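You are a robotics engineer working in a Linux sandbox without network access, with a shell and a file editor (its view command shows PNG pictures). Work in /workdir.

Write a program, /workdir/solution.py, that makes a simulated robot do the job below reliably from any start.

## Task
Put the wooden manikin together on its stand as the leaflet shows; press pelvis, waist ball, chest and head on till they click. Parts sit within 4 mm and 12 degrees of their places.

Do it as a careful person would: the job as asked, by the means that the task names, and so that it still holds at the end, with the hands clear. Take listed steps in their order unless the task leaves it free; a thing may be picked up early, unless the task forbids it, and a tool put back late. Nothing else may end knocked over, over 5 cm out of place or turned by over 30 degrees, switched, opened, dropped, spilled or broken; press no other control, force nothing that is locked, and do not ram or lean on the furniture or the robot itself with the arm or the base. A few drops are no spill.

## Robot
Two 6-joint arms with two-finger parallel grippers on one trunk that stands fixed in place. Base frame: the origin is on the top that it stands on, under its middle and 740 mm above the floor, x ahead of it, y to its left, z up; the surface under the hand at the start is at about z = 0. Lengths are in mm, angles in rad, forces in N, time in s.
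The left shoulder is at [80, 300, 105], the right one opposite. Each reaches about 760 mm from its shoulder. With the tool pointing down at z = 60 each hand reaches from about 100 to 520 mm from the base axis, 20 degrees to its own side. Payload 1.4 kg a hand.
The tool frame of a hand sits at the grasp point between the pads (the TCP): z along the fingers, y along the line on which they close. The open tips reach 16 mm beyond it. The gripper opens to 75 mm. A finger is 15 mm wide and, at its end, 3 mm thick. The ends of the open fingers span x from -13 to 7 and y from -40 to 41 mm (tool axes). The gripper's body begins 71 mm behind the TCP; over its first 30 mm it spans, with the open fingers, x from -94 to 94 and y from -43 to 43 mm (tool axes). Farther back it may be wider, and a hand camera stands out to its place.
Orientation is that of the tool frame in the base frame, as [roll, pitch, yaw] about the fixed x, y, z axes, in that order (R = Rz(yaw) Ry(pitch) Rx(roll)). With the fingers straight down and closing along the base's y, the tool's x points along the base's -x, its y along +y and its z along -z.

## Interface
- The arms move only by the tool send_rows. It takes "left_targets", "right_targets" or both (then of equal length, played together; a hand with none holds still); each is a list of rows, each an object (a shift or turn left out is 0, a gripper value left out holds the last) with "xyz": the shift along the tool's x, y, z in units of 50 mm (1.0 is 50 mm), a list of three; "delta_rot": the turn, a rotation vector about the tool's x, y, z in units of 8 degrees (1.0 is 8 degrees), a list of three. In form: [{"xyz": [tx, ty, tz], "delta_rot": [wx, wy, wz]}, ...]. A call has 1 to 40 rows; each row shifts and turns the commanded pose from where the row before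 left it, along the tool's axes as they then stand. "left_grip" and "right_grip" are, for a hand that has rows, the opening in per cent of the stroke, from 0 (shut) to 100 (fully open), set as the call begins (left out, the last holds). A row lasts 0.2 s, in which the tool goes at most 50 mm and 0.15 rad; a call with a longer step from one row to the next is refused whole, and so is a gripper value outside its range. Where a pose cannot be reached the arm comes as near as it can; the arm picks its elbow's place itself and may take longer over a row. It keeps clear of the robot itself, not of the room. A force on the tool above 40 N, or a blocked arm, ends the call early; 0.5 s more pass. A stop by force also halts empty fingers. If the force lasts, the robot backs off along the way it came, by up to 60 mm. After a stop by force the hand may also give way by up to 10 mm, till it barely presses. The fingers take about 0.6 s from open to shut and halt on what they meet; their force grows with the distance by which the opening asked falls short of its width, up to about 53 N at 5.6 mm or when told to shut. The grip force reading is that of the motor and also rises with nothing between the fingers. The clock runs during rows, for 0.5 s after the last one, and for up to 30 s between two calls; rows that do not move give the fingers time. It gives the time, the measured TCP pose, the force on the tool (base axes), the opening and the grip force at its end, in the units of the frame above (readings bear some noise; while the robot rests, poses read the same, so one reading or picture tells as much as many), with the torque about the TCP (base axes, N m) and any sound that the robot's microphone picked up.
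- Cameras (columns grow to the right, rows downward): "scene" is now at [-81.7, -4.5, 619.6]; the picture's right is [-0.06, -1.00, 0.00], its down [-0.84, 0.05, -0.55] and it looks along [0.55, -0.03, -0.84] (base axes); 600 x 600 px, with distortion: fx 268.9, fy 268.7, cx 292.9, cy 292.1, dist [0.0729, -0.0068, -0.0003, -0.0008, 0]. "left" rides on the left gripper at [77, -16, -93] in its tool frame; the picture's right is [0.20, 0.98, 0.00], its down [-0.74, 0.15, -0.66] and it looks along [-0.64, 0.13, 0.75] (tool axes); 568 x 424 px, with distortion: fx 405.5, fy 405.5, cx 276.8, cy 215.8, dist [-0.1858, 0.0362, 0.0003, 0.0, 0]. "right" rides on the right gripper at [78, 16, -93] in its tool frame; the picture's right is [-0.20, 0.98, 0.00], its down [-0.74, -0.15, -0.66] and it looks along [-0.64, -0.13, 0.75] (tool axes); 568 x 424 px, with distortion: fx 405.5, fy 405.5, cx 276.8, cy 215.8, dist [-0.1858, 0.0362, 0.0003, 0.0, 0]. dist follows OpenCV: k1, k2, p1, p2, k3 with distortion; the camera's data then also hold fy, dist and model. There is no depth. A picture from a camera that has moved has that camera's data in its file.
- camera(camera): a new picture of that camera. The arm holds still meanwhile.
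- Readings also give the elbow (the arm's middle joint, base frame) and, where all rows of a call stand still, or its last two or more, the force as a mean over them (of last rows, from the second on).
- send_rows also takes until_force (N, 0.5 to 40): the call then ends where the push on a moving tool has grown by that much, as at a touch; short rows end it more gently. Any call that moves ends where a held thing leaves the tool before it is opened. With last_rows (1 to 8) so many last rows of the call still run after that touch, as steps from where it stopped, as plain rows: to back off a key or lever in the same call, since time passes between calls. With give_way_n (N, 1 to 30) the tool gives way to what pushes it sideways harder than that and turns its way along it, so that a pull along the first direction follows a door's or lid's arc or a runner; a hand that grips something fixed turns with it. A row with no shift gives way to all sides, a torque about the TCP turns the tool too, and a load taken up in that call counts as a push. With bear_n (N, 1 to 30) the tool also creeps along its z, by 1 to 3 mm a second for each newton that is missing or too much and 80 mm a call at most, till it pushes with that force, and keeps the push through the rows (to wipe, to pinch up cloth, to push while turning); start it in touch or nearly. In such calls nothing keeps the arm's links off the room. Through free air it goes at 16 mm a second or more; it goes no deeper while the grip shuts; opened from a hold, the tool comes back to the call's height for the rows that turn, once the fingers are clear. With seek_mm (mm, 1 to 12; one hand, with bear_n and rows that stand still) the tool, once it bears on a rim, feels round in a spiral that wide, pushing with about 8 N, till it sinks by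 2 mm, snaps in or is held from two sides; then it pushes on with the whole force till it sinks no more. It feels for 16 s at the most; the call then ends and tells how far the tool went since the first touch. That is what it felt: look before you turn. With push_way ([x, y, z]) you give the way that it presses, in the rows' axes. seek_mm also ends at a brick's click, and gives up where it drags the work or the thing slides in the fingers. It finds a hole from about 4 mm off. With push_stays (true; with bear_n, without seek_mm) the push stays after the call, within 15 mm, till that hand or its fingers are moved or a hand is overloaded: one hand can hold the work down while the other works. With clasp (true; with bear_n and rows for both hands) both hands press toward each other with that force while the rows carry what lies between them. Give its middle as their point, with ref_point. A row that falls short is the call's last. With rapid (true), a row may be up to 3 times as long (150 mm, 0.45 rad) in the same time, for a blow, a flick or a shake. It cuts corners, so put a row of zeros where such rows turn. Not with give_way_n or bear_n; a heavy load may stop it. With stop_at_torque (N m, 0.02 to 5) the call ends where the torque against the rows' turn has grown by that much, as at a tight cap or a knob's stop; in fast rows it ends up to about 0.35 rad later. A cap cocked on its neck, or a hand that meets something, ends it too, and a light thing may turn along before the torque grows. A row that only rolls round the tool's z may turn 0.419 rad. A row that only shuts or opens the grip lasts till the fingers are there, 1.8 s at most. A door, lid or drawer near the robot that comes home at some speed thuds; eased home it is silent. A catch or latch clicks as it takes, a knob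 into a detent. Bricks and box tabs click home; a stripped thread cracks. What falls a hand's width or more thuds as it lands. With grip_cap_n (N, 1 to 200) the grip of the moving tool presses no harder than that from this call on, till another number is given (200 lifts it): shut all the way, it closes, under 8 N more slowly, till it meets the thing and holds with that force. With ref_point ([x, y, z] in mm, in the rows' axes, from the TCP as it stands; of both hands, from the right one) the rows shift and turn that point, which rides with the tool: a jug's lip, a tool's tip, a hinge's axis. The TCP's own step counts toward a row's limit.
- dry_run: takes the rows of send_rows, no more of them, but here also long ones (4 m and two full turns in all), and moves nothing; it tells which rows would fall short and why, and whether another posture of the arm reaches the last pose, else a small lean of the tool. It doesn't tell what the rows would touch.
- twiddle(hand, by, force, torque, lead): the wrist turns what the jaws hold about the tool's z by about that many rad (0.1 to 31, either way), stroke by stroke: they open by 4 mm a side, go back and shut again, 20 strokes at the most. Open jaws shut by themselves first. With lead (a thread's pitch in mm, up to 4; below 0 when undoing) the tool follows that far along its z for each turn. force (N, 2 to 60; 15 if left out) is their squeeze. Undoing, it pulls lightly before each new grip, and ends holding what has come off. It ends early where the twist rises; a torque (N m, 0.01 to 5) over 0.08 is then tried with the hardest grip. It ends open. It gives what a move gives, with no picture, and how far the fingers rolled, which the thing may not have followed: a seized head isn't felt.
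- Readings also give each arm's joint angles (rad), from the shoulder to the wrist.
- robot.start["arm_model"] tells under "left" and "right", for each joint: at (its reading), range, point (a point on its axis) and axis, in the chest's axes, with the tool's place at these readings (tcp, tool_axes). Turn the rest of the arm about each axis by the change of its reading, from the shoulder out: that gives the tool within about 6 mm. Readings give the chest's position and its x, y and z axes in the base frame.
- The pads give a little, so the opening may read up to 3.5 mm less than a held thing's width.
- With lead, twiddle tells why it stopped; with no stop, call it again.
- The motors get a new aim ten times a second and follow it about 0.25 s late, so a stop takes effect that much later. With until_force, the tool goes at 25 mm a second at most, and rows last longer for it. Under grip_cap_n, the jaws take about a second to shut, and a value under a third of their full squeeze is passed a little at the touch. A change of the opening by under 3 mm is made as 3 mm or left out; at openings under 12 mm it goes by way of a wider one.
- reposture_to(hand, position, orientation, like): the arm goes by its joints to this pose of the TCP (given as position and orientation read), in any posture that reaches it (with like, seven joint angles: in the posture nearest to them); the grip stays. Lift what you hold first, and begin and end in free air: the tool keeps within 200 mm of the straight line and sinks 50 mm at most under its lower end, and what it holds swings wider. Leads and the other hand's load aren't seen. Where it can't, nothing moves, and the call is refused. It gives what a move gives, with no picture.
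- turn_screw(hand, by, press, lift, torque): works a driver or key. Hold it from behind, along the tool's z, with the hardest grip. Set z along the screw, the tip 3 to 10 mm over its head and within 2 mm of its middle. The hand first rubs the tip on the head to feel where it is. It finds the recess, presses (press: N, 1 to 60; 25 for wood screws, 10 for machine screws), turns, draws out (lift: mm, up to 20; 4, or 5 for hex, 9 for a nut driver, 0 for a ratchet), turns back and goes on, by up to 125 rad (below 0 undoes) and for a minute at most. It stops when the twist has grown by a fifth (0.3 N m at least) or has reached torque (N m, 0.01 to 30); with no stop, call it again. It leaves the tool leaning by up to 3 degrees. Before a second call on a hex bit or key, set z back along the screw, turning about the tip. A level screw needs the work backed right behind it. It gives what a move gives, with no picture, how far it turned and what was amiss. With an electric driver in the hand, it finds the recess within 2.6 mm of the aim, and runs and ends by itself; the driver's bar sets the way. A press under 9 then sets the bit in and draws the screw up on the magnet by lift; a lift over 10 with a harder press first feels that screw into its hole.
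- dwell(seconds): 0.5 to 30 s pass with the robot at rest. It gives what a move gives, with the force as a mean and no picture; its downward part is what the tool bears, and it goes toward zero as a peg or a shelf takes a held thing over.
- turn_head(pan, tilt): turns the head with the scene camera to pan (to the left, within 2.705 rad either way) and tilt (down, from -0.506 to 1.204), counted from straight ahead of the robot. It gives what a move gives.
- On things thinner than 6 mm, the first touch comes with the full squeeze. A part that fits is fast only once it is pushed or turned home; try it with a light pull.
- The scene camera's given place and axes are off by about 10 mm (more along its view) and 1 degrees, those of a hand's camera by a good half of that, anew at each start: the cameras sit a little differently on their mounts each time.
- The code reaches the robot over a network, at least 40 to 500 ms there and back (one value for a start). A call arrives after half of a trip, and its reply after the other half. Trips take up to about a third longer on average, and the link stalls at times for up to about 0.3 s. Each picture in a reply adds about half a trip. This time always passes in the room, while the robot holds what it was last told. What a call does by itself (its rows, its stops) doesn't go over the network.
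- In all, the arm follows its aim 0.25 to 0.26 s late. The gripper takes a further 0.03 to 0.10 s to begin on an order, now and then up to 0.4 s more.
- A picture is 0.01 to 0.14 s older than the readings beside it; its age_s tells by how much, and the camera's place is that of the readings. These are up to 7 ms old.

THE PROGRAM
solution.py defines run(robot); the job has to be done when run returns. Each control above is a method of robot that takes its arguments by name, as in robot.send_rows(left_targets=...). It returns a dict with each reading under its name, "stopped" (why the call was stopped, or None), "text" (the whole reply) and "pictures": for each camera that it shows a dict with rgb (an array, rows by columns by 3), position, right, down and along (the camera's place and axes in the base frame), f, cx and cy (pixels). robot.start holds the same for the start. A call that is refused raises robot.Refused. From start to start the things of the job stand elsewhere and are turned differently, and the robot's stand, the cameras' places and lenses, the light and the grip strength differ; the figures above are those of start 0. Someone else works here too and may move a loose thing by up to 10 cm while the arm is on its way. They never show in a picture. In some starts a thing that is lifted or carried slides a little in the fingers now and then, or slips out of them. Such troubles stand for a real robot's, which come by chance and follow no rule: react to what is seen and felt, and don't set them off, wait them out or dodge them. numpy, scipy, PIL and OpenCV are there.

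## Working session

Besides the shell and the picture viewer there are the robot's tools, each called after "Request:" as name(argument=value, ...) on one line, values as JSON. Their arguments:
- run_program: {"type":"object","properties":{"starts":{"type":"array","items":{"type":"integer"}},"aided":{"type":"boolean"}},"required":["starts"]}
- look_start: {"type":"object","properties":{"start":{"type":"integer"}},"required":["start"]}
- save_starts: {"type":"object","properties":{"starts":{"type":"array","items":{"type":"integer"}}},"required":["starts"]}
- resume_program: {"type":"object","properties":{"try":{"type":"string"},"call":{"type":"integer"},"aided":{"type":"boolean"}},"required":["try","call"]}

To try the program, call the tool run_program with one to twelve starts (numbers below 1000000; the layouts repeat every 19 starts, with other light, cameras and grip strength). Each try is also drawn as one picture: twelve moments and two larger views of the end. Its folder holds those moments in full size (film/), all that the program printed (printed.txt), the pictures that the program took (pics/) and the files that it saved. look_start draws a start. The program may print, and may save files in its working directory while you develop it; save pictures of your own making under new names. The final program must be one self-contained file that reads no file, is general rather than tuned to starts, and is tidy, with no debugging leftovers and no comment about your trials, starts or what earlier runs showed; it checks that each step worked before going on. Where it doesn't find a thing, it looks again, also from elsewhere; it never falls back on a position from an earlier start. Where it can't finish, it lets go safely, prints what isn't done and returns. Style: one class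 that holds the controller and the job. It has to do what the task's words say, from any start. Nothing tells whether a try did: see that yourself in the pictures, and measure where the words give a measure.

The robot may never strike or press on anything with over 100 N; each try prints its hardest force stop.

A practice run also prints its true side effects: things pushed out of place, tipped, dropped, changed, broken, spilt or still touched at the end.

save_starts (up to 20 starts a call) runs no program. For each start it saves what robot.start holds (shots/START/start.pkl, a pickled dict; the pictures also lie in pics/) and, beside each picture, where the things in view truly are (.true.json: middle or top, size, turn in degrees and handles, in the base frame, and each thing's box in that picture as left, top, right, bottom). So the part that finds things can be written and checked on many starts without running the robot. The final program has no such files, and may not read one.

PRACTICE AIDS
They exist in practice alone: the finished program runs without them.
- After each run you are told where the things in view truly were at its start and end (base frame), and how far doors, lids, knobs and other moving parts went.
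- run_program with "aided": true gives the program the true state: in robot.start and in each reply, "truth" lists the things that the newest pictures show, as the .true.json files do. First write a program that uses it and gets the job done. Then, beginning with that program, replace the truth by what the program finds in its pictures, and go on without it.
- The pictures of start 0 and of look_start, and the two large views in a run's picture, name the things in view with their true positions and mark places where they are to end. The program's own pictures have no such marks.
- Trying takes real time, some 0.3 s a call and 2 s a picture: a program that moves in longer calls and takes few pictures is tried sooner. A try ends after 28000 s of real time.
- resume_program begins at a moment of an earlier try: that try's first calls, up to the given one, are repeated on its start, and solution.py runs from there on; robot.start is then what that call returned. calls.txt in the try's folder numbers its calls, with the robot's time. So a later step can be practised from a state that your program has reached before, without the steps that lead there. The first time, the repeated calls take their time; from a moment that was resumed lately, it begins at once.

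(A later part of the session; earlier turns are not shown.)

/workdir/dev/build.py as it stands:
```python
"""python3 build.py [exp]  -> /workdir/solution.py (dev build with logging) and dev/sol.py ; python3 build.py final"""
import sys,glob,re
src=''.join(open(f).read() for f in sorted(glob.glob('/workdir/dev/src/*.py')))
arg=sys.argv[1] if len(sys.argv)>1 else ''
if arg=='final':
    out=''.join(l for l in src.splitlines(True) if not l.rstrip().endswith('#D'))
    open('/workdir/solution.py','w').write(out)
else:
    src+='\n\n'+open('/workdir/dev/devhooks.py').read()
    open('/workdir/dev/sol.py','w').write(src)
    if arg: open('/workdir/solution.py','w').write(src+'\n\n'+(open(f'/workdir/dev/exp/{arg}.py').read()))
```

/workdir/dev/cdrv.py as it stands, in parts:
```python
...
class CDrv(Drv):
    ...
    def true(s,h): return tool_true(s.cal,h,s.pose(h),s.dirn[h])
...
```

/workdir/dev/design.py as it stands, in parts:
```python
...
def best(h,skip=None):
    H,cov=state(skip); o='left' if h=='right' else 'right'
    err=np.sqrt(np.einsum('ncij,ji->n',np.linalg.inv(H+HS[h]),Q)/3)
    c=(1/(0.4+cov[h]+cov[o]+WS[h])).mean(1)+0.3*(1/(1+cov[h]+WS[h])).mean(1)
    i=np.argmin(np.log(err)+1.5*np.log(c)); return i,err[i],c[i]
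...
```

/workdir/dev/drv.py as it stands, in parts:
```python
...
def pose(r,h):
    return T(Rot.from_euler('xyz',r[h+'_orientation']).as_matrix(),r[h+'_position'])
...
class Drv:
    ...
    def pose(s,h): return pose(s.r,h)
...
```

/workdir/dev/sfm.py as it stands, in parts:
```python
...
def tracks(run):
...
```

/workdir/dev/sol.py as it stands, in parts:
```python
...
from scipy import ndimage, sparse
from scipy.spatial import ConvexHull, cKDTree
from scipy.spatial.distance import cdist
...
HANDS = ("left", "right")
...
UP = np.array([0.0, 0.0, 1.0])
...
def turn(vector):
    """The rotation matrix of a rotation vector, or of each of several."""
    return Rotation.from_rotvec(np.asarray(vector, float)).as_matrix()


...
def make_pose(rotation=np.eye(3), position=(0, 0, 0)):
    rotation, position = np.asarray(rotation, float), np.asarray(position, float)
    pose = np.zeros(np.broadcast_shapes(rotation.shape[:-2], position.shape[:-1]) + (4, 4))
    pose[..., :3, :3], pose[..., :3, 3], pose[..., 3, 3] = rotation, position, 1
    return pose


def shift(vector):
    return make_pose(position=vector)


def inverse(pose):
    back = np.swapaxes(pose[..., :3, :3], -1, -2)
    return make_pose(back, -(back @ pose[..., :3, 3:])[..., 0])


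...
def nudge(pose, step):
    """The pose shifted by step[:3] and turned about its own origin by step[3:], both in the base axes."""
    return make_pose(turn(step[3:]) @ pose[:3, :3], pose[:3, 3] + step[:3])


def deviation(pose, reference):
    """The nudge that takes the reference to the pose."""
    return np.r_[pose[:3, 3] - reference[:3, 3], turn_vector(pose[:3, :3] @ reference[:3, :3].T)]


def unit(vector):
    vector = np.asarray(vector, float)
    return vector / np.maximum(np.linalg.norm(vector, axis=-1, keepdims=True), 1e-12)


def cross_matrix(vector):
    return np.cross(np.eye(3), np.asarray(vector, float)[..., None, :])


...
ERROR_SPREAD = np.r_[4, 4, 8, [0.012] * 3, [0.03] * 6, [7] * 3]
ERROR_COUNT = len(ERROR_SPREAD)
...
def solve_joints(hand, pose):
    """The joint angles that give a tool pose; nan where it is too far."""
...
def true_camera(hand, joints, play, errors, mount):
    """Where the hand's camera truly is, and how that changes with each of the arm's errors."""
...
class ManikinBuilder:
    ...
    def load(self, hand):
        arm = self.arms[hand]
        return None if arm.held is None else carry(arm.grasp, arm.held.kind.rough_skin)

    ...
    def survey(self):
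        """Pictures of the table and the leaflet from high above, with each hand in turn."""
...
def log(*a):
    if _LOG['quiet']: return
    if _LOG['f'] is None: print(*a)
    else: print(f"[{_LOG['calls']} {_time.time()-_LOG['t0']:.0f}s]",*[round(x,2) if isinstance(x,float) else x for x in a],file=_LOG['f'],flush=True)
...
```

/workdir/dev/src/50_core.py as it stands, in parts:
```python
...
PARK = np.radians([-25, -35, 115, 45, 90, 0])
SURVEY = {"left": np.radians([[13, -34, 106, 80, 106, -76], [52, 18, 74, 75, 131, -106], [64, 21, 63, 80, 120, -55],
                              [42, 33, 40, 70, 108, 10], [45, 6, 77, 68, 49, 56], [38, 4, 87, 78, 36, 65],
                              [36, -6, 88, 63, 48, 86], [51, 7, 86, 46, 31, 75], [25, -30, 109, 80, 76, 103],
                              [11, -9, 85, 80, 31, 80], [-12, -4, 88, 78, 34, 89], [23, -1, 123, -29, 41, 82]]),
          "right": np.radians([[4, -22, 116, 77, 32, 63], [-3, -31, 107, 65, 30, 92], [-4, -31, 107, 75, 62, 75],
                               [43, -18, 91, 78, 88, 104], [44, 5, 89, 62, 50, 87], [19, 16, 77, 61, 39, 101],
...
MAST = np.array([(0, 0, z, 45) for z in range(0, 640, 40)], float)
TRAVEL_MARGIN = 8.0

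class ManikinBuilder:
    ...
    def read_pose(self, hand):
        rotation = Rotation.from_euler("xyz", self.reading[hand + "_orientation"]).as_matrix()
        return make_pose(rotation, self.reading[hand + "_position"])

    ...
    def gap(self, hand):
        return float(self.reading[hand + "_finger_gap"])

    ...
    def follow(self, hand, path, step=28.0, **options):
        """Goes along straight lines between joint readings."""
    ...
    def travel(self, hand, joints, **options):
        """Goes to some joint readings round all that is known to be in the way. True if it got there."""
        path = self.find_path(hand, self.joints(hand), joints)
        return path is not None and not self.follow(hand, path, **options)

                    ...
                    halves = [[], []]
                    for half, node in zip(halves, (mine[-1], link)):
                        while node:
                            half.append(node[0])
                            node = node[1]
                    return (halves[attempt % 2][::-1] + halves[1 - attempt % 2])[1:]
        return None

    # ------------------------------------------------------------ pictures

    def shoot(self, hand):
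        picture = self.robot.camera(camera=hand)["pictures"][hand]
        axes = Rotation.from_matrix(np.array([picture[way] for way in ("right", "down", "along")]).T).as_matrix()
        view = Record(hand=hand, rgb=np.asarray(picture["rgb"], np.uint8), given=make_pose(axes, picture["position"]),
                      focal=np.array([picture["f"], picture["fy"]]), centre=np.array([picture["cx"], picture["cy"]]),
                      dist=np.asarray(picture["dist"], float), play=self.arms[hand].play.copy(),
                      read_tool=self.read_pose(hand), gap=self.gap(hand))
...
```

Request:
run_program(starts=[3,7,8,10,15,16])

```text
start 3: the program ran to its end; ended at 118 s after 58 calls; force stops 0; side effects: none; picture: runs/010_start3/film.png
truly, at the start (base frame, mm): manikin foot middle [435.0, 82.0, 25.0], turned 119.0 degrees; manikin shin middle [404.0, -182.0, 44.0], turned -10.0 degrees; manikin thigh middle [173.0, 143.0, 13.0], turned 88.0 degrees; manikin foot middle [457.0, -68.0, 25.0], turned -67.0 degrees; manikin shin middle [130.0, -49.0, 35.0], turned -122.0 degrees; manikin thigh middle [346.0, 99.0, 46.0], turned -153.0 degrees; manikin arm middle [425.0, 211.0, 88.0], turned 90.0 degrees; manikin arm middle [425.0, -281.0, 88.0], turned -90.0 degrees; manikin pelvis middle [214.0, -40.0, 30.0], turned -89.0 degrees; manikin waist ball middle [168.0, -121.0, 12.0], turned -134.0 degrees; manikin chest middle [429.0, -3.0, 27.0], turned 88.0 degrees; manikin head middle [299.0, -258.0, 22.0], turned 174.0 degrees; folded orange t-shirt middle [335.0, 432.0, 31.0], turned -89.0 degrees; folded orange t-shirt middle [343.0, 437.0, 10.0], turned -91.0 degrees; blue towel middle [329.0, -541.0, 27.0], its own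 corners [[376.0, -579.0, 7.0], [429.0, -474.0, 9.0], [271.0, -449.0, 7.0], [244.0, -633.0, 50.0]], 24% lying open; manikin stand middle [335.0, -40.0, 94.0], turned -90.0 degrees
truly, at the end (base frame, mm): manikin foot middle [435.0, 82.0, 25.0], turned 119.0 degrees; manikin shin middle [404.0, -182.0, 44.0], turned -10.0 degrees; manikin thigh middle [173.0, 143.0, 13.0], turned 88.0 degrees; manikin foot middle [457.0, -68.0, 25.0], turned -67.0 degrees; manikin shin middle [130.0, -49.0, 35.0], turned -122.0 degrees; manikin thigh middle [346.0, 99.0, 46.0], turned -153.0 degrees; manikin arm middle [425.0, 211.0, 88.0], turned 90.0 degrees; manikin arm middle [425.0, -281.0, 88.0], turned -90.0 degrees; manikin pelvis middle [214.0, -40.0, 30.0], turned -89.0 degrees; manikin waist ball middle [168.0, -121.0, 12.0], turned -134.0 degrees; manikin chest middle [429.0, -3.0, 27.0], turned 88.0 degrees; manikin head middle [299.0, -258.0, 22.0], turned 174.0 degrees; folded orange t-shirt middle [335.0, 432.0, 31.0], turned -89.0 degrees; folded orange t-shirt middle [343.0, 437.0, 10.0], turned -91.0 degrees; blue towel middle [329.0, -541.0, 27.0], its own corners [[376.0, -579.0, 7.0], [429.0, -474.0, 9.0], [271.0, -449.0, 7.0], [244.0, -633.0, 50.0]], 24% lying open; white tray middle [370.0, -540.0, 13.0], turned -90.0 degrees

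start 7: the program ran to its end; ended at 107 s after 58 calls; force stops 0; side effects: none; picture: runs/010_start7/film.png
truly, at the start (base frame, mm): manikin foot middle [482.0, 209.0, 25.0], turned 107.0 degrees; manikin shin middle [232.0, -94.0, 44.0], turned -24.0 degrees; manikin thigh middle [117.0, -5.0, 37.0], turned 128.0 degrees; manikin foot middle [298.0, 260.0, 25.0], turned 35.0 degrees; manikin shin middle [389.0, 180.0, 44.0], turned 164.0 degrees; manikin thigh middle [164.0, -141.0, 13.0], turned -101.0 degrees; manikin arm middle [425.0, 211.0, 88.0], turned 90.0 degrees; manikin arm middle [425.0, -281.0, 88.0], turned -90.0 degrees; manikin pelvis middle [120.0, -156.0, 21.0], turned 129.0 degrees; manikin waist ball middle [351.0, 63.0, 26.0], turned 175.0 degrees; manikin chest middle [521.0, -297.0, 27.0], turned 20.0 degrees; manikin head middle [456.0, -409.0, 13.0], turned 127.0 degrees; folded orange t-shirt middle [335.0, 432.0, 31.0], turned -89.0 degrees; folded orange t-shirt middle [343.0, 437.0, 10.0], turned -91.0 degrees; blue towel middle [329.0, -541.0, 27.0], its own corners [[376.0, -579.0, 7.0], [429.0, -474.0, 9.0], [271.0, -449.0, 7.0], [244.0, -633.0, 50.0]], 24% lying open; manikin stand middle [335.0, -40.0, 94.0], turned -90.0 degrees
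truly, at the end (base frame, mm): manikin foot middle [482.0, 209.0, 25.0], turned 107.0 degrees; manikin shin middle [232.0, -94.0, 44.0], turned -24.0 degrees; manikin thigh middle [117.0, -5.0, 37.0], turned 128.0 degrees; manikin foot middle [298.0, 260.0, 25.0], turned 35.0 degrees; manikin shin middle [389.0, 180.0, 44.0], turned 164.0 degrees; manikin thigh middle [164.0, -141.0, 13.0], turned -101.0 degrees; manikin arm middle [425.0, 211.0, 88.0], turned 90.0 degrees; manikin arm middle [425.0, -281.0, 88.0], turned -90.0 degrees; manikin pelvis middle [120.0, -156.0, 21.0], turned 129.0 degrees; manikin waist ball middle [351.0, 63.0, 26.0], turned 175.0 degrees; manikin chest middle [521.0, -297.0, 27.0], turned 20.0 degrees; manikin head middle [456.0, -409.0, 13.0], turned 127.0 degrees; folded orange t-shirt middle [335.0, 432.0, 31.0], turned -89.0 degrees; folded orange t-shirt middle [343.0, 437.0, 10.0], turned -91.0 degrees; blue towel middle [329.0, -541.0, 27.0], its own corners [[376.0, -579.0, 7.0], [429.0, -474.0, 9.0], [271.0, -449.0, 7.0], [244.0, -633.0, 50.0]], 24% lying open; white tray middle [370.0, -540.0, 13.0], turned -90.0 degrees

start 8: the program ran to its end; ended at 111 s after 57 calls; force stops 0; side effects: none; picture: runs/010_start8/film.png
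truly, at the start (base frame, mm): manikin foot middle [434.0, 27.0, 25.0], turned 177.0 degrees; manikin shin middle [196.0, -129.0, 44.0], turned 11.0 degrees; manikin thigh middle [213.0, 132.0, 46.0], turned -91.0 degrees; manikin foot middle [259.0, 225.0, 24.0], turned 11.0 degrees; manikin shin middle [316.0, 51.0, 44.0], turned 18.0 degrees; manikin thigh middle [261.0, 7.0, 46.0], turned -5.0 degrees; manikin arm middle [375.0, 161.0, 88.0], turned 90.0 degrees; manikin arm middle [375.0, -331.0, 88.0], turned -90.0 degrees; manikin pelvis middle [177.0, -181.0, 30.0], turned 2.0 degrees; manikin waist ball middle [178.0, 2.0, 26.0], turned 156.0 degrees; manikin chest middle [389.0, -265.0, 27.0], turned 164.0 degrees; manikin head middle [229.0, -363.0, 22.0], turned -109.0 degrees; folded orange t-shirt middle [285.0, 382.0, 31.0], turned -89.0 degrees; folded orange t-shirt middle [293.0, 387.0, 10.0], turned -91.0 degrees; manikin kit board middle [410.0, -90.0, 72.0], turned -90.0 degrees; manikin stand middle [285.0, -90.0, 94.0], turned -90.0 degrees
truly, at the end (base frame, mm): manikin foot middle [434.0, 27.0, 25.0], turned 177.0 degrees; manikin shin middle [196.0, -129.0, 44.0], turned 11.0 degrees; manikin thigh middle [213.0, 132.0, 46.0], turned -91.0 degrees; manikin foot middle [259.0, 225.0, 24.0], turned 11.0 degrees; manikin shin middle [316.0, 51.0, 44.0], turned 18.0 degrees; manikin thigh middle [261.0, 7.0, 46.0], turned -5.0 degrees; manikin arm middle [375.0, 161.0, 88.0], turned 90.0 degrees; manikin arm middle [375.0, -331.0, 88.0], turned -90.0 degrees; manikin pelvis middle [177.0, -181.0, 30.0], turned 2.0 degrees; manikin waist ball middle [178.0, 2.0, 26.0], turned 156.0 degrees; manikin chest middle [389.0, -265.0, 27.0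], turned 164.0 degrees; manikin head middle [229.0, -363.0, 22.0], turned -109.0 degrees; folded orange t-shirt middle [285.0, 382.0, 31.0], turned -89.0 degrees; folded orange t-shirt middle [293.0, 387.0, 10.0], turned -91.0 degrees; blue towel middle [279.0, -591.0, 27.0], its own corners [[326.0, -629.0, 7.0], [379.0, -524.0, 9.0], [221.0, -499.0, 7.0], [194.0, -683.0, 50.0]], 24% lying open; white tray middle [320.0, -590.0, 13.0], turned -90.0 degrees

start 10: the program ran to its end; ended at 110 s after 58 calls; force stops 0; side effects: none; picture: runs/010_start10/film.png
truly, at the start (base frame, mm): manikin foot middle [451.0, 132.0, 25.0], turned -46.0 degrees; manikin shin middle [281.0, 231.0, 44.0], turned 134.0 degrees; manikin thigh middle [225.0, -23.0, 46.0], turned 79.0 degrees; manikin foot middle [228.0, 285.0, 25.0], turned 29.0 degrees; manikin shin middle [176.0, -42.0, 11.0], turned 99.0 degrees; manikin thigh middle [321.0, 129.0, 46.0], turned -167.0 degrees; manikin arm middle [425.0, 261.0, 88.0], turned 90.0 degrees; manikin arm middle [425.0, -231.0, 88.0], turned -90.0 degrees; manikin pelvis middle [350.0, -125.0, 30.0], turned -90.0 degrees; manikin waist ball middle [159.0, -21.0, 17.0], turned -68.0 degrees; manikin chest middle [458.0, 40.0, 27.0], turned 164.0 degrees; manikin head middle [158.0, -135.0, 13.0], turned -39.0 degrees; folded orange t-shirt middle [335.0, 482.0, 31.0], turned -89.0 degrees; blue towel middle [329.0, -491.0, 27.0], its own corners [[376.0, -529.0, 7.0], [429.0, -424.0, 9.0], [271.0, -399.0, 7.0], [244.0, -583.0, 50.0]], 24% lying open; white tray middle [370.0, -490.0, 13.0], turned -90.0 degrees; folded orange t-shirt middle [343.0, 487.0, 10.0], turned -91.0 degrees
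truly, at the end (base frame, mm): manikin foot middle [451.0, 132.0, 25.0], turned -46.0 degrees; manikin shin middle [281.0, 231.0, 44.0], turned 134.0 degrees; manikin thigh middle [225.0, -23.0, 46.0], turned 79.0 degrees; manikin foot middle [228.0, 285.0, 25.0], turned 29.0 degrees; manikin shin middle [176.0, -42.0, 11.0], turned 99.0 degrees; manikin thigh middle [321.0, 129.0, 46.0], turned -167.0 degrees; manikin arm middle [425.0, 261.0, 88.0], turned 90.0 degrees; manikin arm middle [425.0, -231.0, 88.0], turned -90.0 degrees; manikin pelvis middle [350.0, -125.0, 30.0], turned -90.0 degrees; manikin waist ball middle [159.0, -21.0, 17.0], turned -68.0 degrees; manikin chest middle [458.0, 40.0, 27.0], turned 164.0 degrees; manikin head middle [158.0, -135.0, 13.0], turned -39.0 degrees; blue towel middle [329.0, -491.0, 27.0], its own corners [[376.0, -529.0, 7.0], [429.0, -424.0, 9.0], [271.0, -399.0, 7.0], [244.0, -583.0, 50.0]], 24% lying open; folded orange t-shirt middle [335.0, 482.0, 31.0], turned -89.0 degrees; folded orange t-shirt middle [343.0, 487.0, 10.0], turned -91.0 degrees; white tray middle [370.0, -490.0, 13.0], turned -90.0 degrees

start 15: the program ran to its end; ended at 115 s after 57 calls; force stops 0; side effects: none; picture: runs/010_start15/film.png
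truly, at the start (base frame, mm): manikin foot middle [310.0, 150.0, 25.0], turned -91.0 degrees; manikin shin middle [255.0, -27.0, 44.0], turned -34.0 degrees; manikin thigh middle [178.0, -102.0, 37.0], turned -148.0 degrees; manikin foot middle [421.0, 202.0, 10.0], turned 133.0 degrees; manikin shin middle [130.0, -129.0, 35.0], turned 131.0 degrees; manikin thigh middle [295.0, 43.0, 46.0], turned -55.0 degrees; manikin arm middle [425.0, 111.0, 88.0], turned 90.0 degrees; manikin arm middle [425.0, -381.0, 88.0], turned -90.0 degrees; manikin pelvis middle [220.0, -245.0, 30.0], turned -108.0 degrees; manikin waist ball middle [374.0, 38.0, 26.0], turned 69.0 degrees; manikin chest middle [445.0, 5.0, 27.0], turned 84.0 degrees; manikin head middle [485.0, -398.0, 22.0], turned -76.0 degrees; folded orange t-shirt middle [335.0, 332.0, 31.0], turned -89.0 degrees; folded orange t-shirt middle [343.0, 337.0, 10.0], turned -91.0 degrees; manikin stand middle [335.0, -140.0, 94.0], turned -90.0 degrees; manikin kit board middle [460.0, -140.0, 72.0], turned -90.0 degrees
truly, at the end (base frame, mm): manikin foot middle [310.0, 150.0, 25.0], turned -91.0 degrees; manikin shin middle [255.0, -27.0, 44.0], turned -34.0 degrees; manikin thigh middle [178.0, -102.0, 37.0], turned -148.0 degrees; manikin foot middle [421.0, 202.0, 10.0], turned 133.0 degrees; manikin shin middle [130.0, -129.0, 35.0], turned 131.0 degrees; manikin thigh middle [295.0, 43.0, 46.0], turned -55.0 degrees; manikin arm middle [425.0, 111.0, 88.0], turned 90.0 degrees; manikin arm middle [425.0, -381.0, 88.0], turned -90.0 degrees; manikin pelvis middle [220.0, -245.0, 30.0], turned -108.0 degrees; manikin waist ball middle [374.0, 38.0, 26.0], turned 69.0 degrees; manikin chest middle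 [445.0, 5.0, 27.0], turned 84.0 degrees; manikin head middle [485.0, -398.0, 22.0], turned -76.0 degrees; folded orange t-shirt middle [335.0, 332.0, 31.0], turned -89.0 degrees; folded orange t-shirt middle [343.0, 337.0, 10.0], turned -91.0 degrees; brass corner middle [322.0, 563.0, 14.0], turned -90.0 degrees; corner rest middle [365.0, 561.0, 6.0], turned -90.0 degrees

start 16: the program ran to its end; ended at 107 s after 57 calls; force stops 0; side effects: none; picture: runs/010_start16/film.png
truly, at the start (base frame, mm): manikin foot middle [465.0, 101.0, 25.0], turned -19.0 degrees; manikin shin middle [165.0, 87.0, 35.0], turned 11.0 degrees; manikin thigh middle [325.0, 77.0, 46.0], turned 144.0 degrees; manikin foot middle [230.0, 254.0, 10.0], turned -65.0 degrees; manikin shin middle [217.0, -48.0, 44.0], turned -102.0 degrees; manikin thigh middle [238.0, 42.0, 46.0], turned -117.0 degrees; manikin arm middle [425.0, 161.0, 88.0], turned 90.0 degrees; manikin arm middle [425.0, -331.0, 88.0], turned -90.0 degrees; manikin pelvis middle [192.0, -233.0, 26.0], turned -157.0 degrees; manikin waist ball middle [229.0, -167.0, 26.0], turned 112.0 degrees; manikin chest middle [465.0, -128.0, 27.0], turned -126.0 degrees; manikin head middle [234.0, -352.0, 22.0], turned 138.0 degrees; folded orange t-shirt middle [335.0, 382.0, 31.0], turned -89.0 degrees; folded orange t-shirt middle [343.0, 387.0, 10.0], turned -91.0 degrees; manikin stand middle [335.0, -90.0, 94.0], turned -90.0 degrees; manikin kit board middle [460.0, -90.0, 72.0], turned -90.0 degrees
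truly, at the end (base frame, mm): manikin foot middle [465.0, 101.0, 25.0], turned -19.0 degrees; manikin shin middle [165.0, 87.0, 35.0], turned 11.0 degrees; manikin thigh middle [325.0, 77.0, 46.0], turned 144.0 degrees; manikin foot middle [230.0, 254.0, 10.0], turned -65.0 degrees; manikin shin middle [217.0, -48.0, 44.0], turned -102.0 degrees; manikin thigh middle [238.0, 42.0, 46.0], turned -117.0 degrees; manikin arm middle [425.0, 161.0, 88.0], turned 90.0 degrees; manikin arm middle [425.0, -331.0, 88.0], turned -90.0 degrees; manikin pelvis middle [192.0, -233.0, 26.0], turned -157.0 degrees; manikin waist ball middle [229.0, -167.0, 26.0], turned 112.0 degrees; manikin chest middle [465.0, -128.0, 27.0], turned -126.0 degrees; manikin head middle [234.0, -352.0, 22.0], turned 138.0 degrees; folded orange t-shirt middle [335.0, 382.0, 31.0], turned -89.0 degrees; folded orange t-shirt middle [343.0, 387.0, 10.0], turned -91.0 degrees; blue towel middle [329.0, -591.0, 27.0], its own corners [[376.0, -629.0, 7.0], [429.0, -524.0, 9.0], [271.0, -499.0, 7.0], [244.0, -683.0, 50.0]], 24% lying open; white tray middle [370.0, -590.0, 13.0], turned -90.0 degrees
```

```bash
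cd /workdir/dev; cat > src/30_pictures.py <<'E'


# ---------------------------------------------------------------- pictures

# Every picture is redrawn as this camera without distortion would have taken it.
FOCAL, WIDTH, HEIGHT = 420.0, 720, 540
CENTRE = np.array([WIDTH, HEIGHT]) / 2


def straighten(picture):
    """The picture without distortion, and which of its pixels are filled."""
    lens = np.array([[picture["f"], 0, picture["cx"]], [0, picture["fy"], picture["cy"]], [0, 0, 1]])
    ideal = np.array([[FOCAL, 0, CENTRE[0]], [0, FOCAL, CENTRE[1]], [0, 0, 1]])
    across, down = cv2.initUndistortRectifyMap(lens, np.asarray(picture["dist"], float), None, ideal,
                                               (WIDTH, HEIGHT), cv2.CV_32FC1)
    rgb = np.ascontiguousarray(picture["rgb"], np.uint8)
    filled = (across > 2) & (down > 2) & (across < rgb.shape[1] - 3) & (down < rgb.shape[0] - 3)
    return cv2.remap(rgb, across, down, cv2.INTER_CUBIC, borderMode=cv2.BORDER_REPLICATE), filled


def project(camera, points):
    """The pixels and depths of points."""
    local = (points - camera[:3, 3]) @ camera[:3, :3]
    return local[..., :2] / np.maximum(local[..., 2:], 1) * FOCAL + CENTRE, local[..., 2]


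def pixel_change(camera, points):
    """How the pixels of points change as the points shift."""
    local = ((points - camera[..., :3, 3])[:, None] @ camera[..., :3, :3])[:, 0]
    depth = np.maximum(local[:, 2], 20)[:, None, None]
    slope = np.concatenate([np.broadcast_to(np.eye(2), (len(local), 2, 2)), -local[:, :2, None] / depth], 2)
    return FOCAL / depth * slope @ np.swapaxes(camera[..., :3, :3], -1, -2)


def look_up(image, pixels):
    """An image's values at some pixels; zero outside it."""
    pixels = np.clip(pixels, -9, 9999).astype(np.float32)
    flat = pixels.reshape(-1, 2)
    rows = np.resize(flat, (len(flat) // 1000 + 1, 1000, 2))
    values = cv2.remap(image, rows, None, cv2.INTER_LINEAR)
    return values.reshape((-1,) + image.shape[2:])[:len(flat)].reshape(pixels.shape[:-1] + image.shape[2:])


def feature_tracks(views):
    """Spots that several views share, as view numbers, spot numbers and pixels."""
    sift, found = cv2.SIFT_create(nfeatures=2000, contrastThreshold=0.012), []
    for view in views:
        keys, looks = sift.detectAndCompute(cv2.cvtColor(view.rgb, cv2.COLOR_RGB2GRAY), view.open.astype(np.uint8))
        small = [i for i, key in enumerate(keys) if key.size < 12]
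        looks = looks[small] if small else np.zeros((0, 128), np.float32)
        found.append((np.array([keys[i].pt for i in small]) - 0.25, np.sqrt(looks / (looks.sum(1, keepdims=True) + 1))))
    starts = np.cumsum([0] + [len(pixels) for pixels, _ in found])
    pairs = [np.zeros((2, 0), int)]
    for i, j in combinations(range(len(views)), 2):
        if views[i].pose[:3, 2] @ views[j].pose[:3, 2] < 0.6 or min(len(found[i][0]), len(found[j][0])) < 20:
            continue
        likeness = found[i][1] @ found[j][1].T
        best, (second, first) = likeness.argmax(1), np.partition(likeness, -2, axis=1)[:, -2:].T
        mine = np.nonzero((1 - first < 0.5 * (1 - second)) & (likeness.argmax(0)[best] == np.arange(len(best))))[0]
        if len(mine) < 15:
            continue
        agreed = cv2.findEssentialMat(found[i][0][mine], found[j][0][best[mine]], FOCAL, tuple(CENTRE),
                                      cv2.RANSAC, 0.999, 1.0)[1]
        if agreed is not None and np.count_nonzero(agreed) >= 15:
            mine = mine[agreed.ravel() > 0]
            pairs.append(np.array([starts[i] + mine, starts[j] + best[mine]]))
    pairs = np.concatenate(pairs, axis=1)
    graph = sparse.coo_matrix((np.ones(pairs.shape[1]), tuple(pairs)), shape=(starts[-1],) * 2)
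    spot = connected_components(graph, directed=False)[1]
    seen_in = np.repeat(np.arange(len(views)), np.diff(starts))
    count = np.bincount(spot)
    once_each = np.bincount(np.unique(np.c_[spot, seen_in], axis=0)[:, 0]) == count
    keep = ((count >= 3) & once_each)[spot]
    pixels = np.concatenate([pixels.reshape(-1, 2) for pixels, _ in found])
    return Record(view=seen_in[keep], spot=np.unique(spot[keep], return_inverse=True)[1], pixels=pixels[keep])


def triangulate(cameras, tracks):
    rays = unit((cameras[tracks.view, :3, :3] @ np.c_[(tracks.pixels - CENTRE) / FOCAL,
                                                      np.ones(len(tracks.view))][..., None])[..., 0])
    across = np.eye(3) - rays[:, :, None] * rays[:, None, :]
    count = tracks.spot.max() + 1
    left, right = np.zeros((count, 3, 3)), np.zeros((count, 3, 1))
    np.add.at(left, tracks.spot, across)
    np.add.at(right, tracks.spot, across @ cameras[tracks.view, :3, 3:])
    return np.linalg.solve(left + 1e-6 * np.eye(3), right)[..., 0]


def track_equations(cameras, tracks, tolerance):
    """The normal equations that shared spots give for nudges of the cameras, and the spots' median miss."""
    camera, places = cameras[tracks.view], triangulate(cameras, tracks)
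    for _ in range(3):
        lever = places[tracks.spot] - camera[:, :3, 3]
        local = (lever[:, None] @ camera[:, :3, :3])[:, 0]
        miss = local[:, :2] / np.maximum(local[:, 2:], 20) * FOCAL + CENTRE - tracks.pixels
        weight = (local[:, 2] > 50) / np.sqrt(1 + (miss ** 2).sum(1) / tolerance ** 2) / max(0.4, tolerance / 3)
        by_place = pixel_change(camera, places[tracks.spot]) * weight[:, None, None]
        weighed = (miss * weight[:, None])[..., None]
        firmness, pull = np.zeros((len(places), 3, 3)), np.zeros((len(places), 3, 1))
        np.add.at(firmness, tracks.spot, by_place.transpose(0, 2, 1) @ by_place)
        np.add.at(pull, tracks.spot, by_place.transpose(0, 2, 1) @ weighed)
        looseness = np.linalg.inv(firmness + 1e-6 * np.eye(3))
        places = places - (looseness @ pull)[..., 0]
    rows = np.arange(len(miss) + 1)
    by_camera = sparse.bsr_matrix((np.concatenate([-by_place, by_place @ cross_matrix(lever)], 2), tracks.view, rows),
                                  shape=(2 * len(miss), 6 * len(cameras))).tocsr()
    shared = by_camera.T @ sparse.bsr_matrix((by_place, tracks.spot, rows), shape=(2 * len(miss), 3 * len(places)))
    eased = shared @ sparse.bsr_matrix((looseness, np.arange(len(places)), np.arange(len(places) + 1)))
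    return ((by_camera.T @ by_camera - eased @ shared.T).toarray(), by_camera.T @ weighed.ravel() - eased @ pull.ravel(),
            np.median(np.linalg.norm(miss, axis=1)))
E
sed -i 's/^from scipy.spatial import ConvexHull, cKDTree/from scipy.sparse.csgraph import connected_components\nfrom scipy.spatial import ConvexHull, cKDTree/' src/00_head.py
python3 - <<'E'
import numpy as np
a=np.array([1,2,3.]);b=np.array([-2,.5,1.])
print(np.cross(np.eye(3),a[None,:])@b,np.cross(a,b))
E
python3 build.py
cat > off.py <<'E'
"""offline helpers"""
import sys,pickle,json,glob,time
sys.path.insert(0,'/workdir/dev')
import sol
from sol import *
class Still:
    def __init__(s,n): s.start=pickle.load(open(f'/workdir/shots/{n%19}/start.pkl','rb'))
def raw_survey(n):
    return pickle.load(open(glob.glob(f'/workdir/runs/*_start{n}/survey.pkl')[0],'rb'))['views']
def truth(n):
    out={}
    for f in sorted(glob.glob(f'/workdir/shots/{n%19}/pics/*.true.json')):
        for t in json.load(open(f))['things']:
            if 'manikin' in t['name']: out[(t['name'],tuple(t['centre']))]=t
    return list(out.values())
def sheet(ims,cols,name='a',sc=1):
    ims=[cv2.resize(i,None,fx=sc,fy=sc,interpolation=cv2.INTER_AREA if sc<1 else cv2.INTER_CUBIC) if sc!=1 else i for i in ims]
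    H=max(i.shape[0] for i in ims);W=max(i.shape[1] for i in ims)
    M=np.zeros(((len(ims)+cols-1)//cols*H,cols*W,3),np.uint8)
    for k,i in enumerate(ims): M[k//cols*H:k//cols*H+i.shape[0],k%cols*W:k%cols*W+i.shape[1]]=i if i.ndim==3 else i[...,None]
    cv2.imwrite(f'/workdir/tmp/{name}.png',M[...,::-1])
E
cat > t1.py <<'E'
from off import *
ims=[]
for n in (3,7,8,10,15,16):
    V=raw_survey(n)
    ims+=[V[4].rgb,V[16].rgb]
sheet(ims,4,sc=0.7)
E
rm -f ../tmp/a.png; python3 t1.py
```

```text
[ 0.5 -7.   4.5] [ 0.5 -7.   4.5]
```

View /workdir/tmp/a.png

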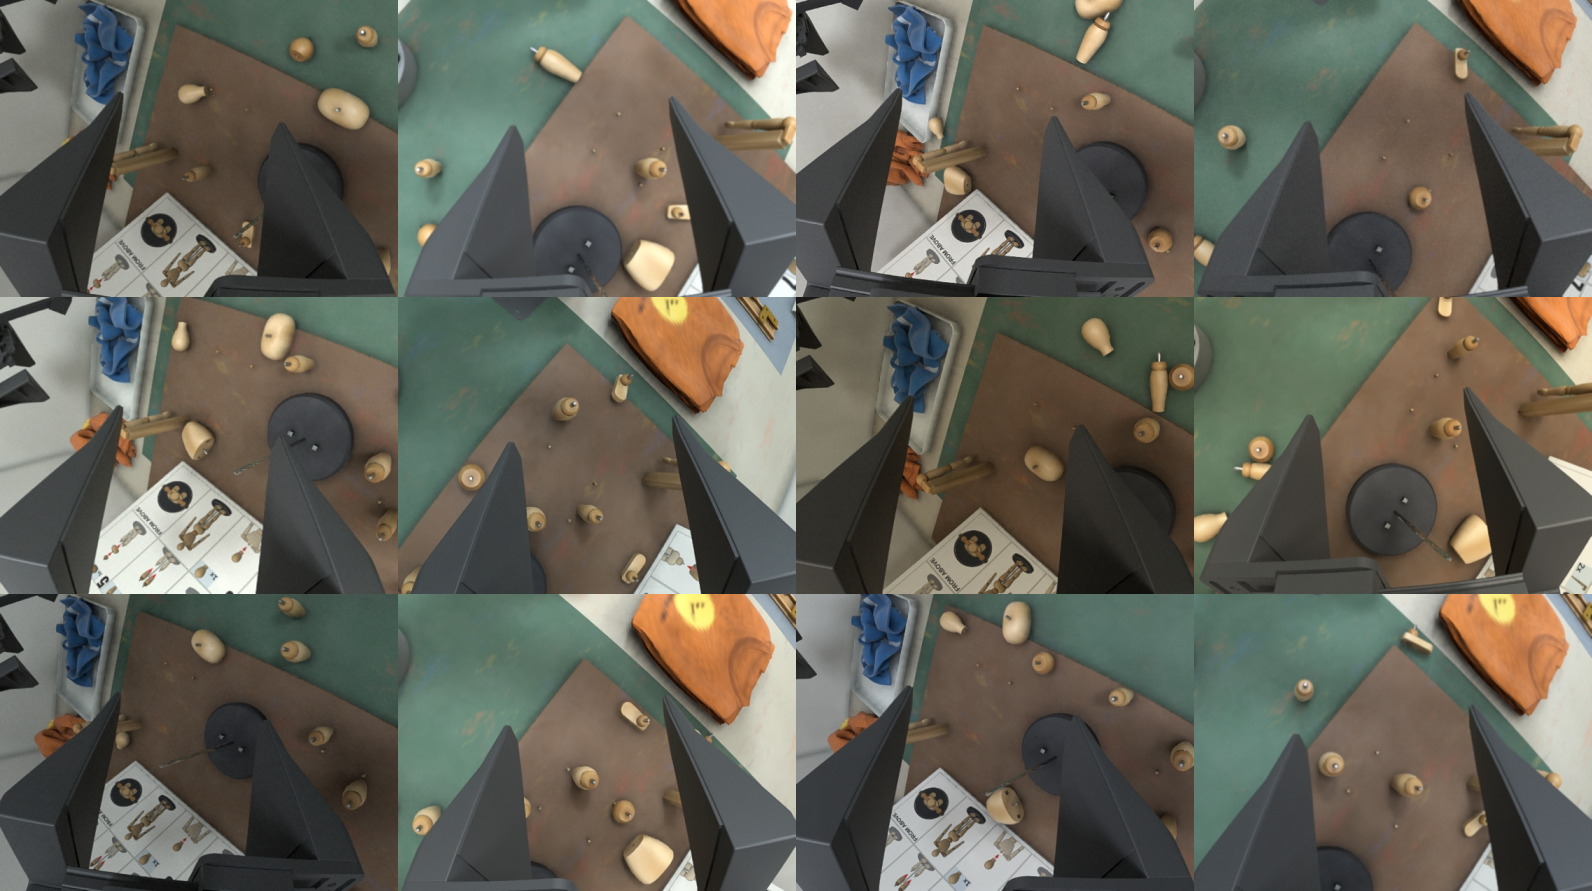

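```bash
cd /workdir/dev; python3 - <<'E'
s=open('src/30_pictures.py').read()
s=s.replace("view.open.astype(np.uint8))","view.filled.astype(np.uint8))")
s=s.replace("""        mine = np.nonzero((1 - first < 0.5 * (1 - second)) & (likeness.argmax(0)[best] == np.arange(len(best))))[0]
""","""        mutual = likeness.argmax(0)[best] == np.arange(len(best))
        on_fingers = np.abs(found[i][0] - found[j][0][best]).max(1) < 3
        mine = np.nonzero((1 - first < 0.5 * (1 - second)) & mutual & ~on_fingers)[0]
""")
open('src/30_pictures.py','w').write(s)
s=open('src/50_core.py').read()
i=s.index("    # ------------------------------------------------------------ pictures")
open('src/50_core.py','w').write(s[:i].rstrip()+"\n")
E
cat > src/60_seeing.py <<'E'

    # ------------------------------------------------------------ seeing

    def shoot(self, hand):
        """A new view from a hand's camera."""
        return self.make_view(hand, self.robot.camera(camera=hand)["pictures"][hand])

    def make_view(self, hand, picture):
        rgb, filled = straighten(picture)
        axes = Rotation.from_matrix(np.array([picture[way] for way in ("right", "down", "along")]).T).as_matrix()
        given = make_pose(axes, picture["position"])
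        view = Record(hand=hand, rgb=rgb, filled=filled, given=given, pose=given, play=self.arms[hand].play,
                      read_tool=self.read_pose(hand), gap=self.gap(hand))
        return view

    def survey(self):
        """Views of the table and the leaflet from high above, with each hand in turn."""
        views = []
        for hand in HANDS:
            self.follow(hand, [self.joints(hand) - [0, 0.35, 0, 0, 0, 0]])
            self.travel(hand, PARK)
        for hand in HANDS:
            for joints in SURVEY[hand]:
                if self.travel(hand, joints, rest=3):
                    views.append(self.shoot(hand))
            self.travel(hand, PARK)
        return views

    def expected_camera(self, view):
        arm = self.arms[view.hand]
        joints = solve_joints(view.hand, view.given @ inverse(arm.mount))
        return true_camera(view.hand, joints, view.play, arm.errors, arm.mount)

    def calibrate(self, views):
        """Finds the errors of both arms from the spots that the views share."""
        for hand, arm in self.arms.items():
            mounts = np.array([inverse(view.read_tool) @ view.given for view in views if view.hand == hand])
            arm.mount = make_pose(Rotation.from_matrix(mounts[:, :3, :3]).mean().as_matrix(), mounts[:, :3, 3].mean(0))
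        tracks, size = feature_tracks(views), 6 * len(views)
        for tolerance in [60] * 3 + [20] * 2 + [8] * 2 + [3] * 2 + [1.5] * 3 + [0.8] * 4:
            firmness, pull = np.zeros((size + 2 * ERROR_COUNT,) * 2), np.zeros(size + 2 * ERROR_COUNT)
            firmness[:size, :size], pull[:size], miss = track_equations(np.array([v.pose for v in views]), tracks, tolerance)
            change, off = np.eye(len(pull)), []
            for i, view in enumerate(views):
                expected, by_errors = self.expected_camera(view)
                first = size + ERROR_COUNT * HANDS.index(view.hand)
                change[6 * i:6 * i + 6, first:first + ERROR_COUNT] = -by_errors
                off.append(deviation(view.pose, expected))
            weight = np.r_[np.tile(VIEW_SPREAD, len(views)), ERROR_SPREAD, ERROR_SPREAD] ** -2
            off = np.concatenate(off + [self.arms[hand].errors for hand in HANDS])
            step = -np.linalg.solve(firmness + change.T * weight @ change, pull + change.T * weight @ off)
            for view, part in zip(views, step[:size].reshape(-1, 6)):
                view.pose = nudge(view.pose, part)
            for hand, part in zip(HANDS, step[size:].reshape(2, -1)):
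                self.arms[hand].errors = self.arms[hand].errors + part
        log('calib',len(tracks.view),miss,np.bincount(tracks.view),off[:size].reshape(-1,6).std(0)*[1,1,1,57,57,57])  #D
        for hand in HANDS: log(self.arms[hand].errors*np.r_[1,1,1,[57.3]*9,1,1,1])  #D
E
sed -i 's/^TRAVEL_MARGIN = 8.0/TRAVEL_MARGIN = 8.0\nVIEW_SPREAD = np.array([0.25] * 3 + [0.0008] * 3)/' src/50_core.py
cat >> off.py <<'E'
def load_views(n):
    b=ManikinBuilder(Still(n)); V=[]
    for r in raw_survey(n):
        p=dict(rgb=r.rgb,f=r.focal[0],fy=r.focal[1],cx=r.centre[0],cy=r.centre[1],dist=r.dist,position=r.given[:3,3],right=r.given[:3,0],down=r.given[:3,1],along=r.given[:3,2])
        b.reading=dict(b.reading); b.reading[r.hand+'_position']=r.read_tool[:3,3]; b.reading[r.hand+'_orientation']=Rotation.from_matrix(r.read_tool[:3,:3]).as_euler('xyz'); b.arms[r.hand].play=r.play
        b.reading[r.hand+'_finger_gap']=r.gap
        V.append(b.make_view(r.hand,p))
    return b,V
E
cat > t1.py <<'E'
from off import *
for n in (3,7,8,10,15,16):
    b,V=load_views(n); t=time.time(); b.calibrate(V); print(n,time.time()-t,[(r.focal,r.centre,r.dist[:2]) for r in raw_survey(n)[11:13]])
    pickle.dump((b.arms,V),open(f'/workdir/tmp/cal{n}.pkl','wb'))
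E
python3 build.py; python3 t1.py
```

```text
calib 3187 0.24373565793488228 [100 147 204 210 192  44 172  50  14 169 121 201  94 209 165 182   0 103 175 188 204  26  62  10 145] [0.14 0.2  0.17 0.04 0.04 0.03]
[-2.1   3.73 -2.12 -0.12 -0.31 -0.3   0.57  0.43 -0.62 -0.02  0.57  0.9  -2.09  0.48  0.75]
[-0.93  1.8  -2.91 -0.12 -0.09  0.36 -0.74  0.35 -0.59  2.14 -0.72  1.69  2.07 -0.49 -0.74]
3 3.9149765968322754 [(array([405.5, 405.5]), array([276.8, 215.8]), array([-0.19,  0.04])), (array([405.5, 405.5]), array([276.8, 215.8]), array([-0.19,  0.04]))]
calib 3063 0.23954540972982438 [ 79 140 184 158 133  53 176  63  20 172  99 157 114 235 157 173   0 107 151 179 206  61  90  25 131] [0.16 0.2  0.24 0.05 0.06 0.06]
[ 6.8   4.43 -8.83 -0.95  0.19 -0.4   0.44  0.46 -0.54 -3.59  0.02 -0.14 -1.56  1.34  0.32]
[-0.09  2.58 -1.96 -0.5  -0.11  0.49 -0.54  0.34 -0.3  -1.39 -0.13  2.7   1.54 -1.34 -0.31]
7 4.359523773193359 [(array([405.5, 405.5]), array([276.8, 215.8]), array([-0.19,  0.04])), (array([405.5, 405.5]), array([276.8, 215.8]), array([-0.19,  0.04]))]
calib 4503 0.2519553199721431 [103 190 304 250 256 112 348  53  47 311 151 247 121 301 270 352  33 121 180 180 164 113 136  56 104] [0.16 0.29 0.2  0.06 0.05 0.06]
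[-0.62 -3.07 -1.48  0.32 -0.74 -0.11  0.41  0.39 -1.32 -3.22  1.01 -2.19 -2.31 -0.41  0.32]
[-1.71 -6.86  1.36  0.44  0.27  0.02 -1.04  0.11 -0.39 -2.53 -2.66 -1.53  2.31  0.41 -0.3 ]
8 4.436819076538086 [(array([405.5, 405.5]), array([276.8, 215.8]), array([-0.19,  0.04])), (array([405.5, 405.5]), array([276.8, 215.8]), array([-0.19,  0.04]))]
calib 3247 0.22600285381486906 [129 183 194 162 152  47 152  70  16 160 140 140 102 262 144 213   6 141 171 197 253   4  53   0 156] [0.13 0.17 0.15 0.04 0.03 0.04]
[-4.34 -0.76  4.72 -0.46  0.55  0.27  1.18  0.44 -1.24 -0.97 -0.05  2.66 -2.83  1.45  0.1 ]
[-0.14  4.92 -4.73 -0.33 -0.21  0.04 -0.58  0.51 -0.87  2.82  1.64  0.93  2.79 -1.42 -0.07]
10 3.8064351081848145 [(array([405.5, 405.5]), array([276.8, 215.8]), array([-0.19,  0.04])), (array([405.5, 405.5]), array([276.8, 215.8]), array([-0.19,  0.04]))]
calib 3143 0.2158002115530994 [ 10 124 241 279 148  36 165  35   2 199  79 250  70 198 211 241  17  67 189 128 129  47  87  66 125] [0.15 0.19 0.11 0.03 0.03 0.04]
[  1.93   3.26 -14.55  -0.13  -0.2   -0.11   0.11   0.14  -0.82   1.79  -0.39  -1.1   -0.04  -0.92   0.06]
[ 0.57 -1.38 -2.8  -0.34  0.3   0.08  0.09 -0.06 -0.57  2.26  1.07 -0.59  0.03  0.92 -0.04]
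15 4.718310594558716 [(array([405.5, 405.5]), array([276.8, 215.8]), array([-0.19,  0.04])), (array([405.5, 405.5]), array([276.8, 215.8]), array([-0.19,  0.04]))]
calib 3095 0.2463827493232563 [ 93 132 201 225 193  39 168  32   0 144  89 215  93 218 205 202   0 110 169 144 135  60 106  24  98] [0.15 0.19 0.1  0.04 0.02 0.04]
[-1.96  3.73  2.13 -0.02  0.18  0.01  0.48  0.15 -1.34  1.1   2.48  1.35 -0.57 -0.84 -0.88]
[ 0.57 -6.21 10.45 -0.18  0.34 -0.14  0.12  0.22 -0.8   0.36 -0.68 -1.77  0.55  0.83  0.9 ]
16 3.550609827041626 [(array([405.5, 405.5]), array([276.8, 215.8]), array([-0.19,  0.04])), (array([405.5, 405.5]), array([276.8, 215.8]), array([-0.19,  0.04]))]
```

```bash
cd /workdir/dev; cat >> off.py <<'E'
def old_views(run):
    """the 90 picture runs"""
    L=[p for p in pickle.load(open(f'/workdir/runs/{run}/log.pkl','rb')) if p['cam']!='scene']
    b=ManikinBuilder(Still(int(run.split('start')[1]))); V=[]
    for i,p in enumerate(L):
        h=p['cam']; b.reading=p['r']
        k=[0,1,3,4,5,6]
        b.arms[h].play=p['dirn'][h] if 'dirn' in p else np.tanh((np.array(p['r'][h+'_joint angles'])-L[i-1]['r'][h+'_joint angles'])[k]/0.01)
        V.append(b.make_view(h,p)); V[-1].tag=p['tag']
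    return b,V
def crop(view,point,half,size=240,up=None,im=None):
    uv,z=project(view.pose,np.array([point,np.array(point)+UP*10],float))
    s=half*FOCAL/z[0]/(size/2); d=unit(uv[0]-uv[1])
    A=np.array([[d[1],d[0]],[-d[0],d[1]]])*s
    M=np.c_[A,uv[0]-A@[size/2,size/2]]
    return cv2.warpAffine(view.rgb if im is None else im,M,(size,size),flags=cv2.INTER_CUBIC|cv2.WARP_INVERSE_MAP),M
E
cat > t1.py <<'E'
from off import *
for run,n in (('005_start0',0),('005_start6',6)):
    b,V=old_views(run); t=time.time(); b.calibrate(V); print(n,time.time()-t)
    pickle.dump((b.arms,V),open(f'/workdir/tmp/cal{n}.pkl','wb'))
E
python3 t1.py | grep -v calib
cat > t2.py <<'E'
from off import *
ims=[]
data={n:pickle.load(open(f'/workdir/tmp/cal{n}.pkl','rb'))[1] for n in (0,6,3,8,15,16)}
for name,half in (('foot',30),('pelvis',42),('chest',45),('head',32),('waist ball',25)):
    c=[]
    for n,V in data.items():
        for t in truth(n):
            if t['name']!='manikin '+name: continue
            cc=[]
            for v in V:
                uv,z=project(v.pose,np.array(t['centre']))
                if z>50 and 90<uv[0]<630 and 70<uv[1]<230: cc.append((z,v,t['centre']))
            cc.sort(key=lambda a:a[0]); c+=cc[:2]
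    c.sort(key=lambda a:a[0])
    ims+=[crop(v,p,half,200)[0] for _,v,p in c[:8]]
sheet(ims,8)
E
rm -f ../tmp/a.png; python3 t2.py
```

```text
 163 296  85 237 176 152 181 215 361 193 138 125 152 220  86 206  78 148  55 111 131 181 228 190  58 342  83 186 246 211 294  63  97 290 178 262] [0.19 0.16 0.15 0.04 0.03 0.04]
[-0.04 -6.56 -6.59  0.04  0.32 -0.06  1.45  0.43 -0.39 -2.57  0.18  1.8  -3.38 -0.24  2.12]
[-3.62  1.85 12.43  0.41 -0.14  0.33 -0.63  0.33 -0.55  2.59  2.41  0.68  3.24  0.26 -1.99]
0 48.07669019699097
 189 146 190 264 196 399 185 136 108 164 187 130 259  76 134  90 136 159 167 227 269  91 310  94 181 343 178 115 113 309 276 253 156 273 208 254] [0.18 0.18 0.15 0.05 0.03 0.04]
[-4.29 -1.41  0.27  0.13  0.11  0.02  0.34  0.61 -1.03 -0.37  1.01  2.04 -1.28  0.58 -0.45]
[-5.28 -2.46 -0.24 -0.81  0.27  0.52 -0.43  0.52 -0.19 -0.48 -1.06 -0.7   1.14 -0.59  0.52]
6 41.3595016002655
```

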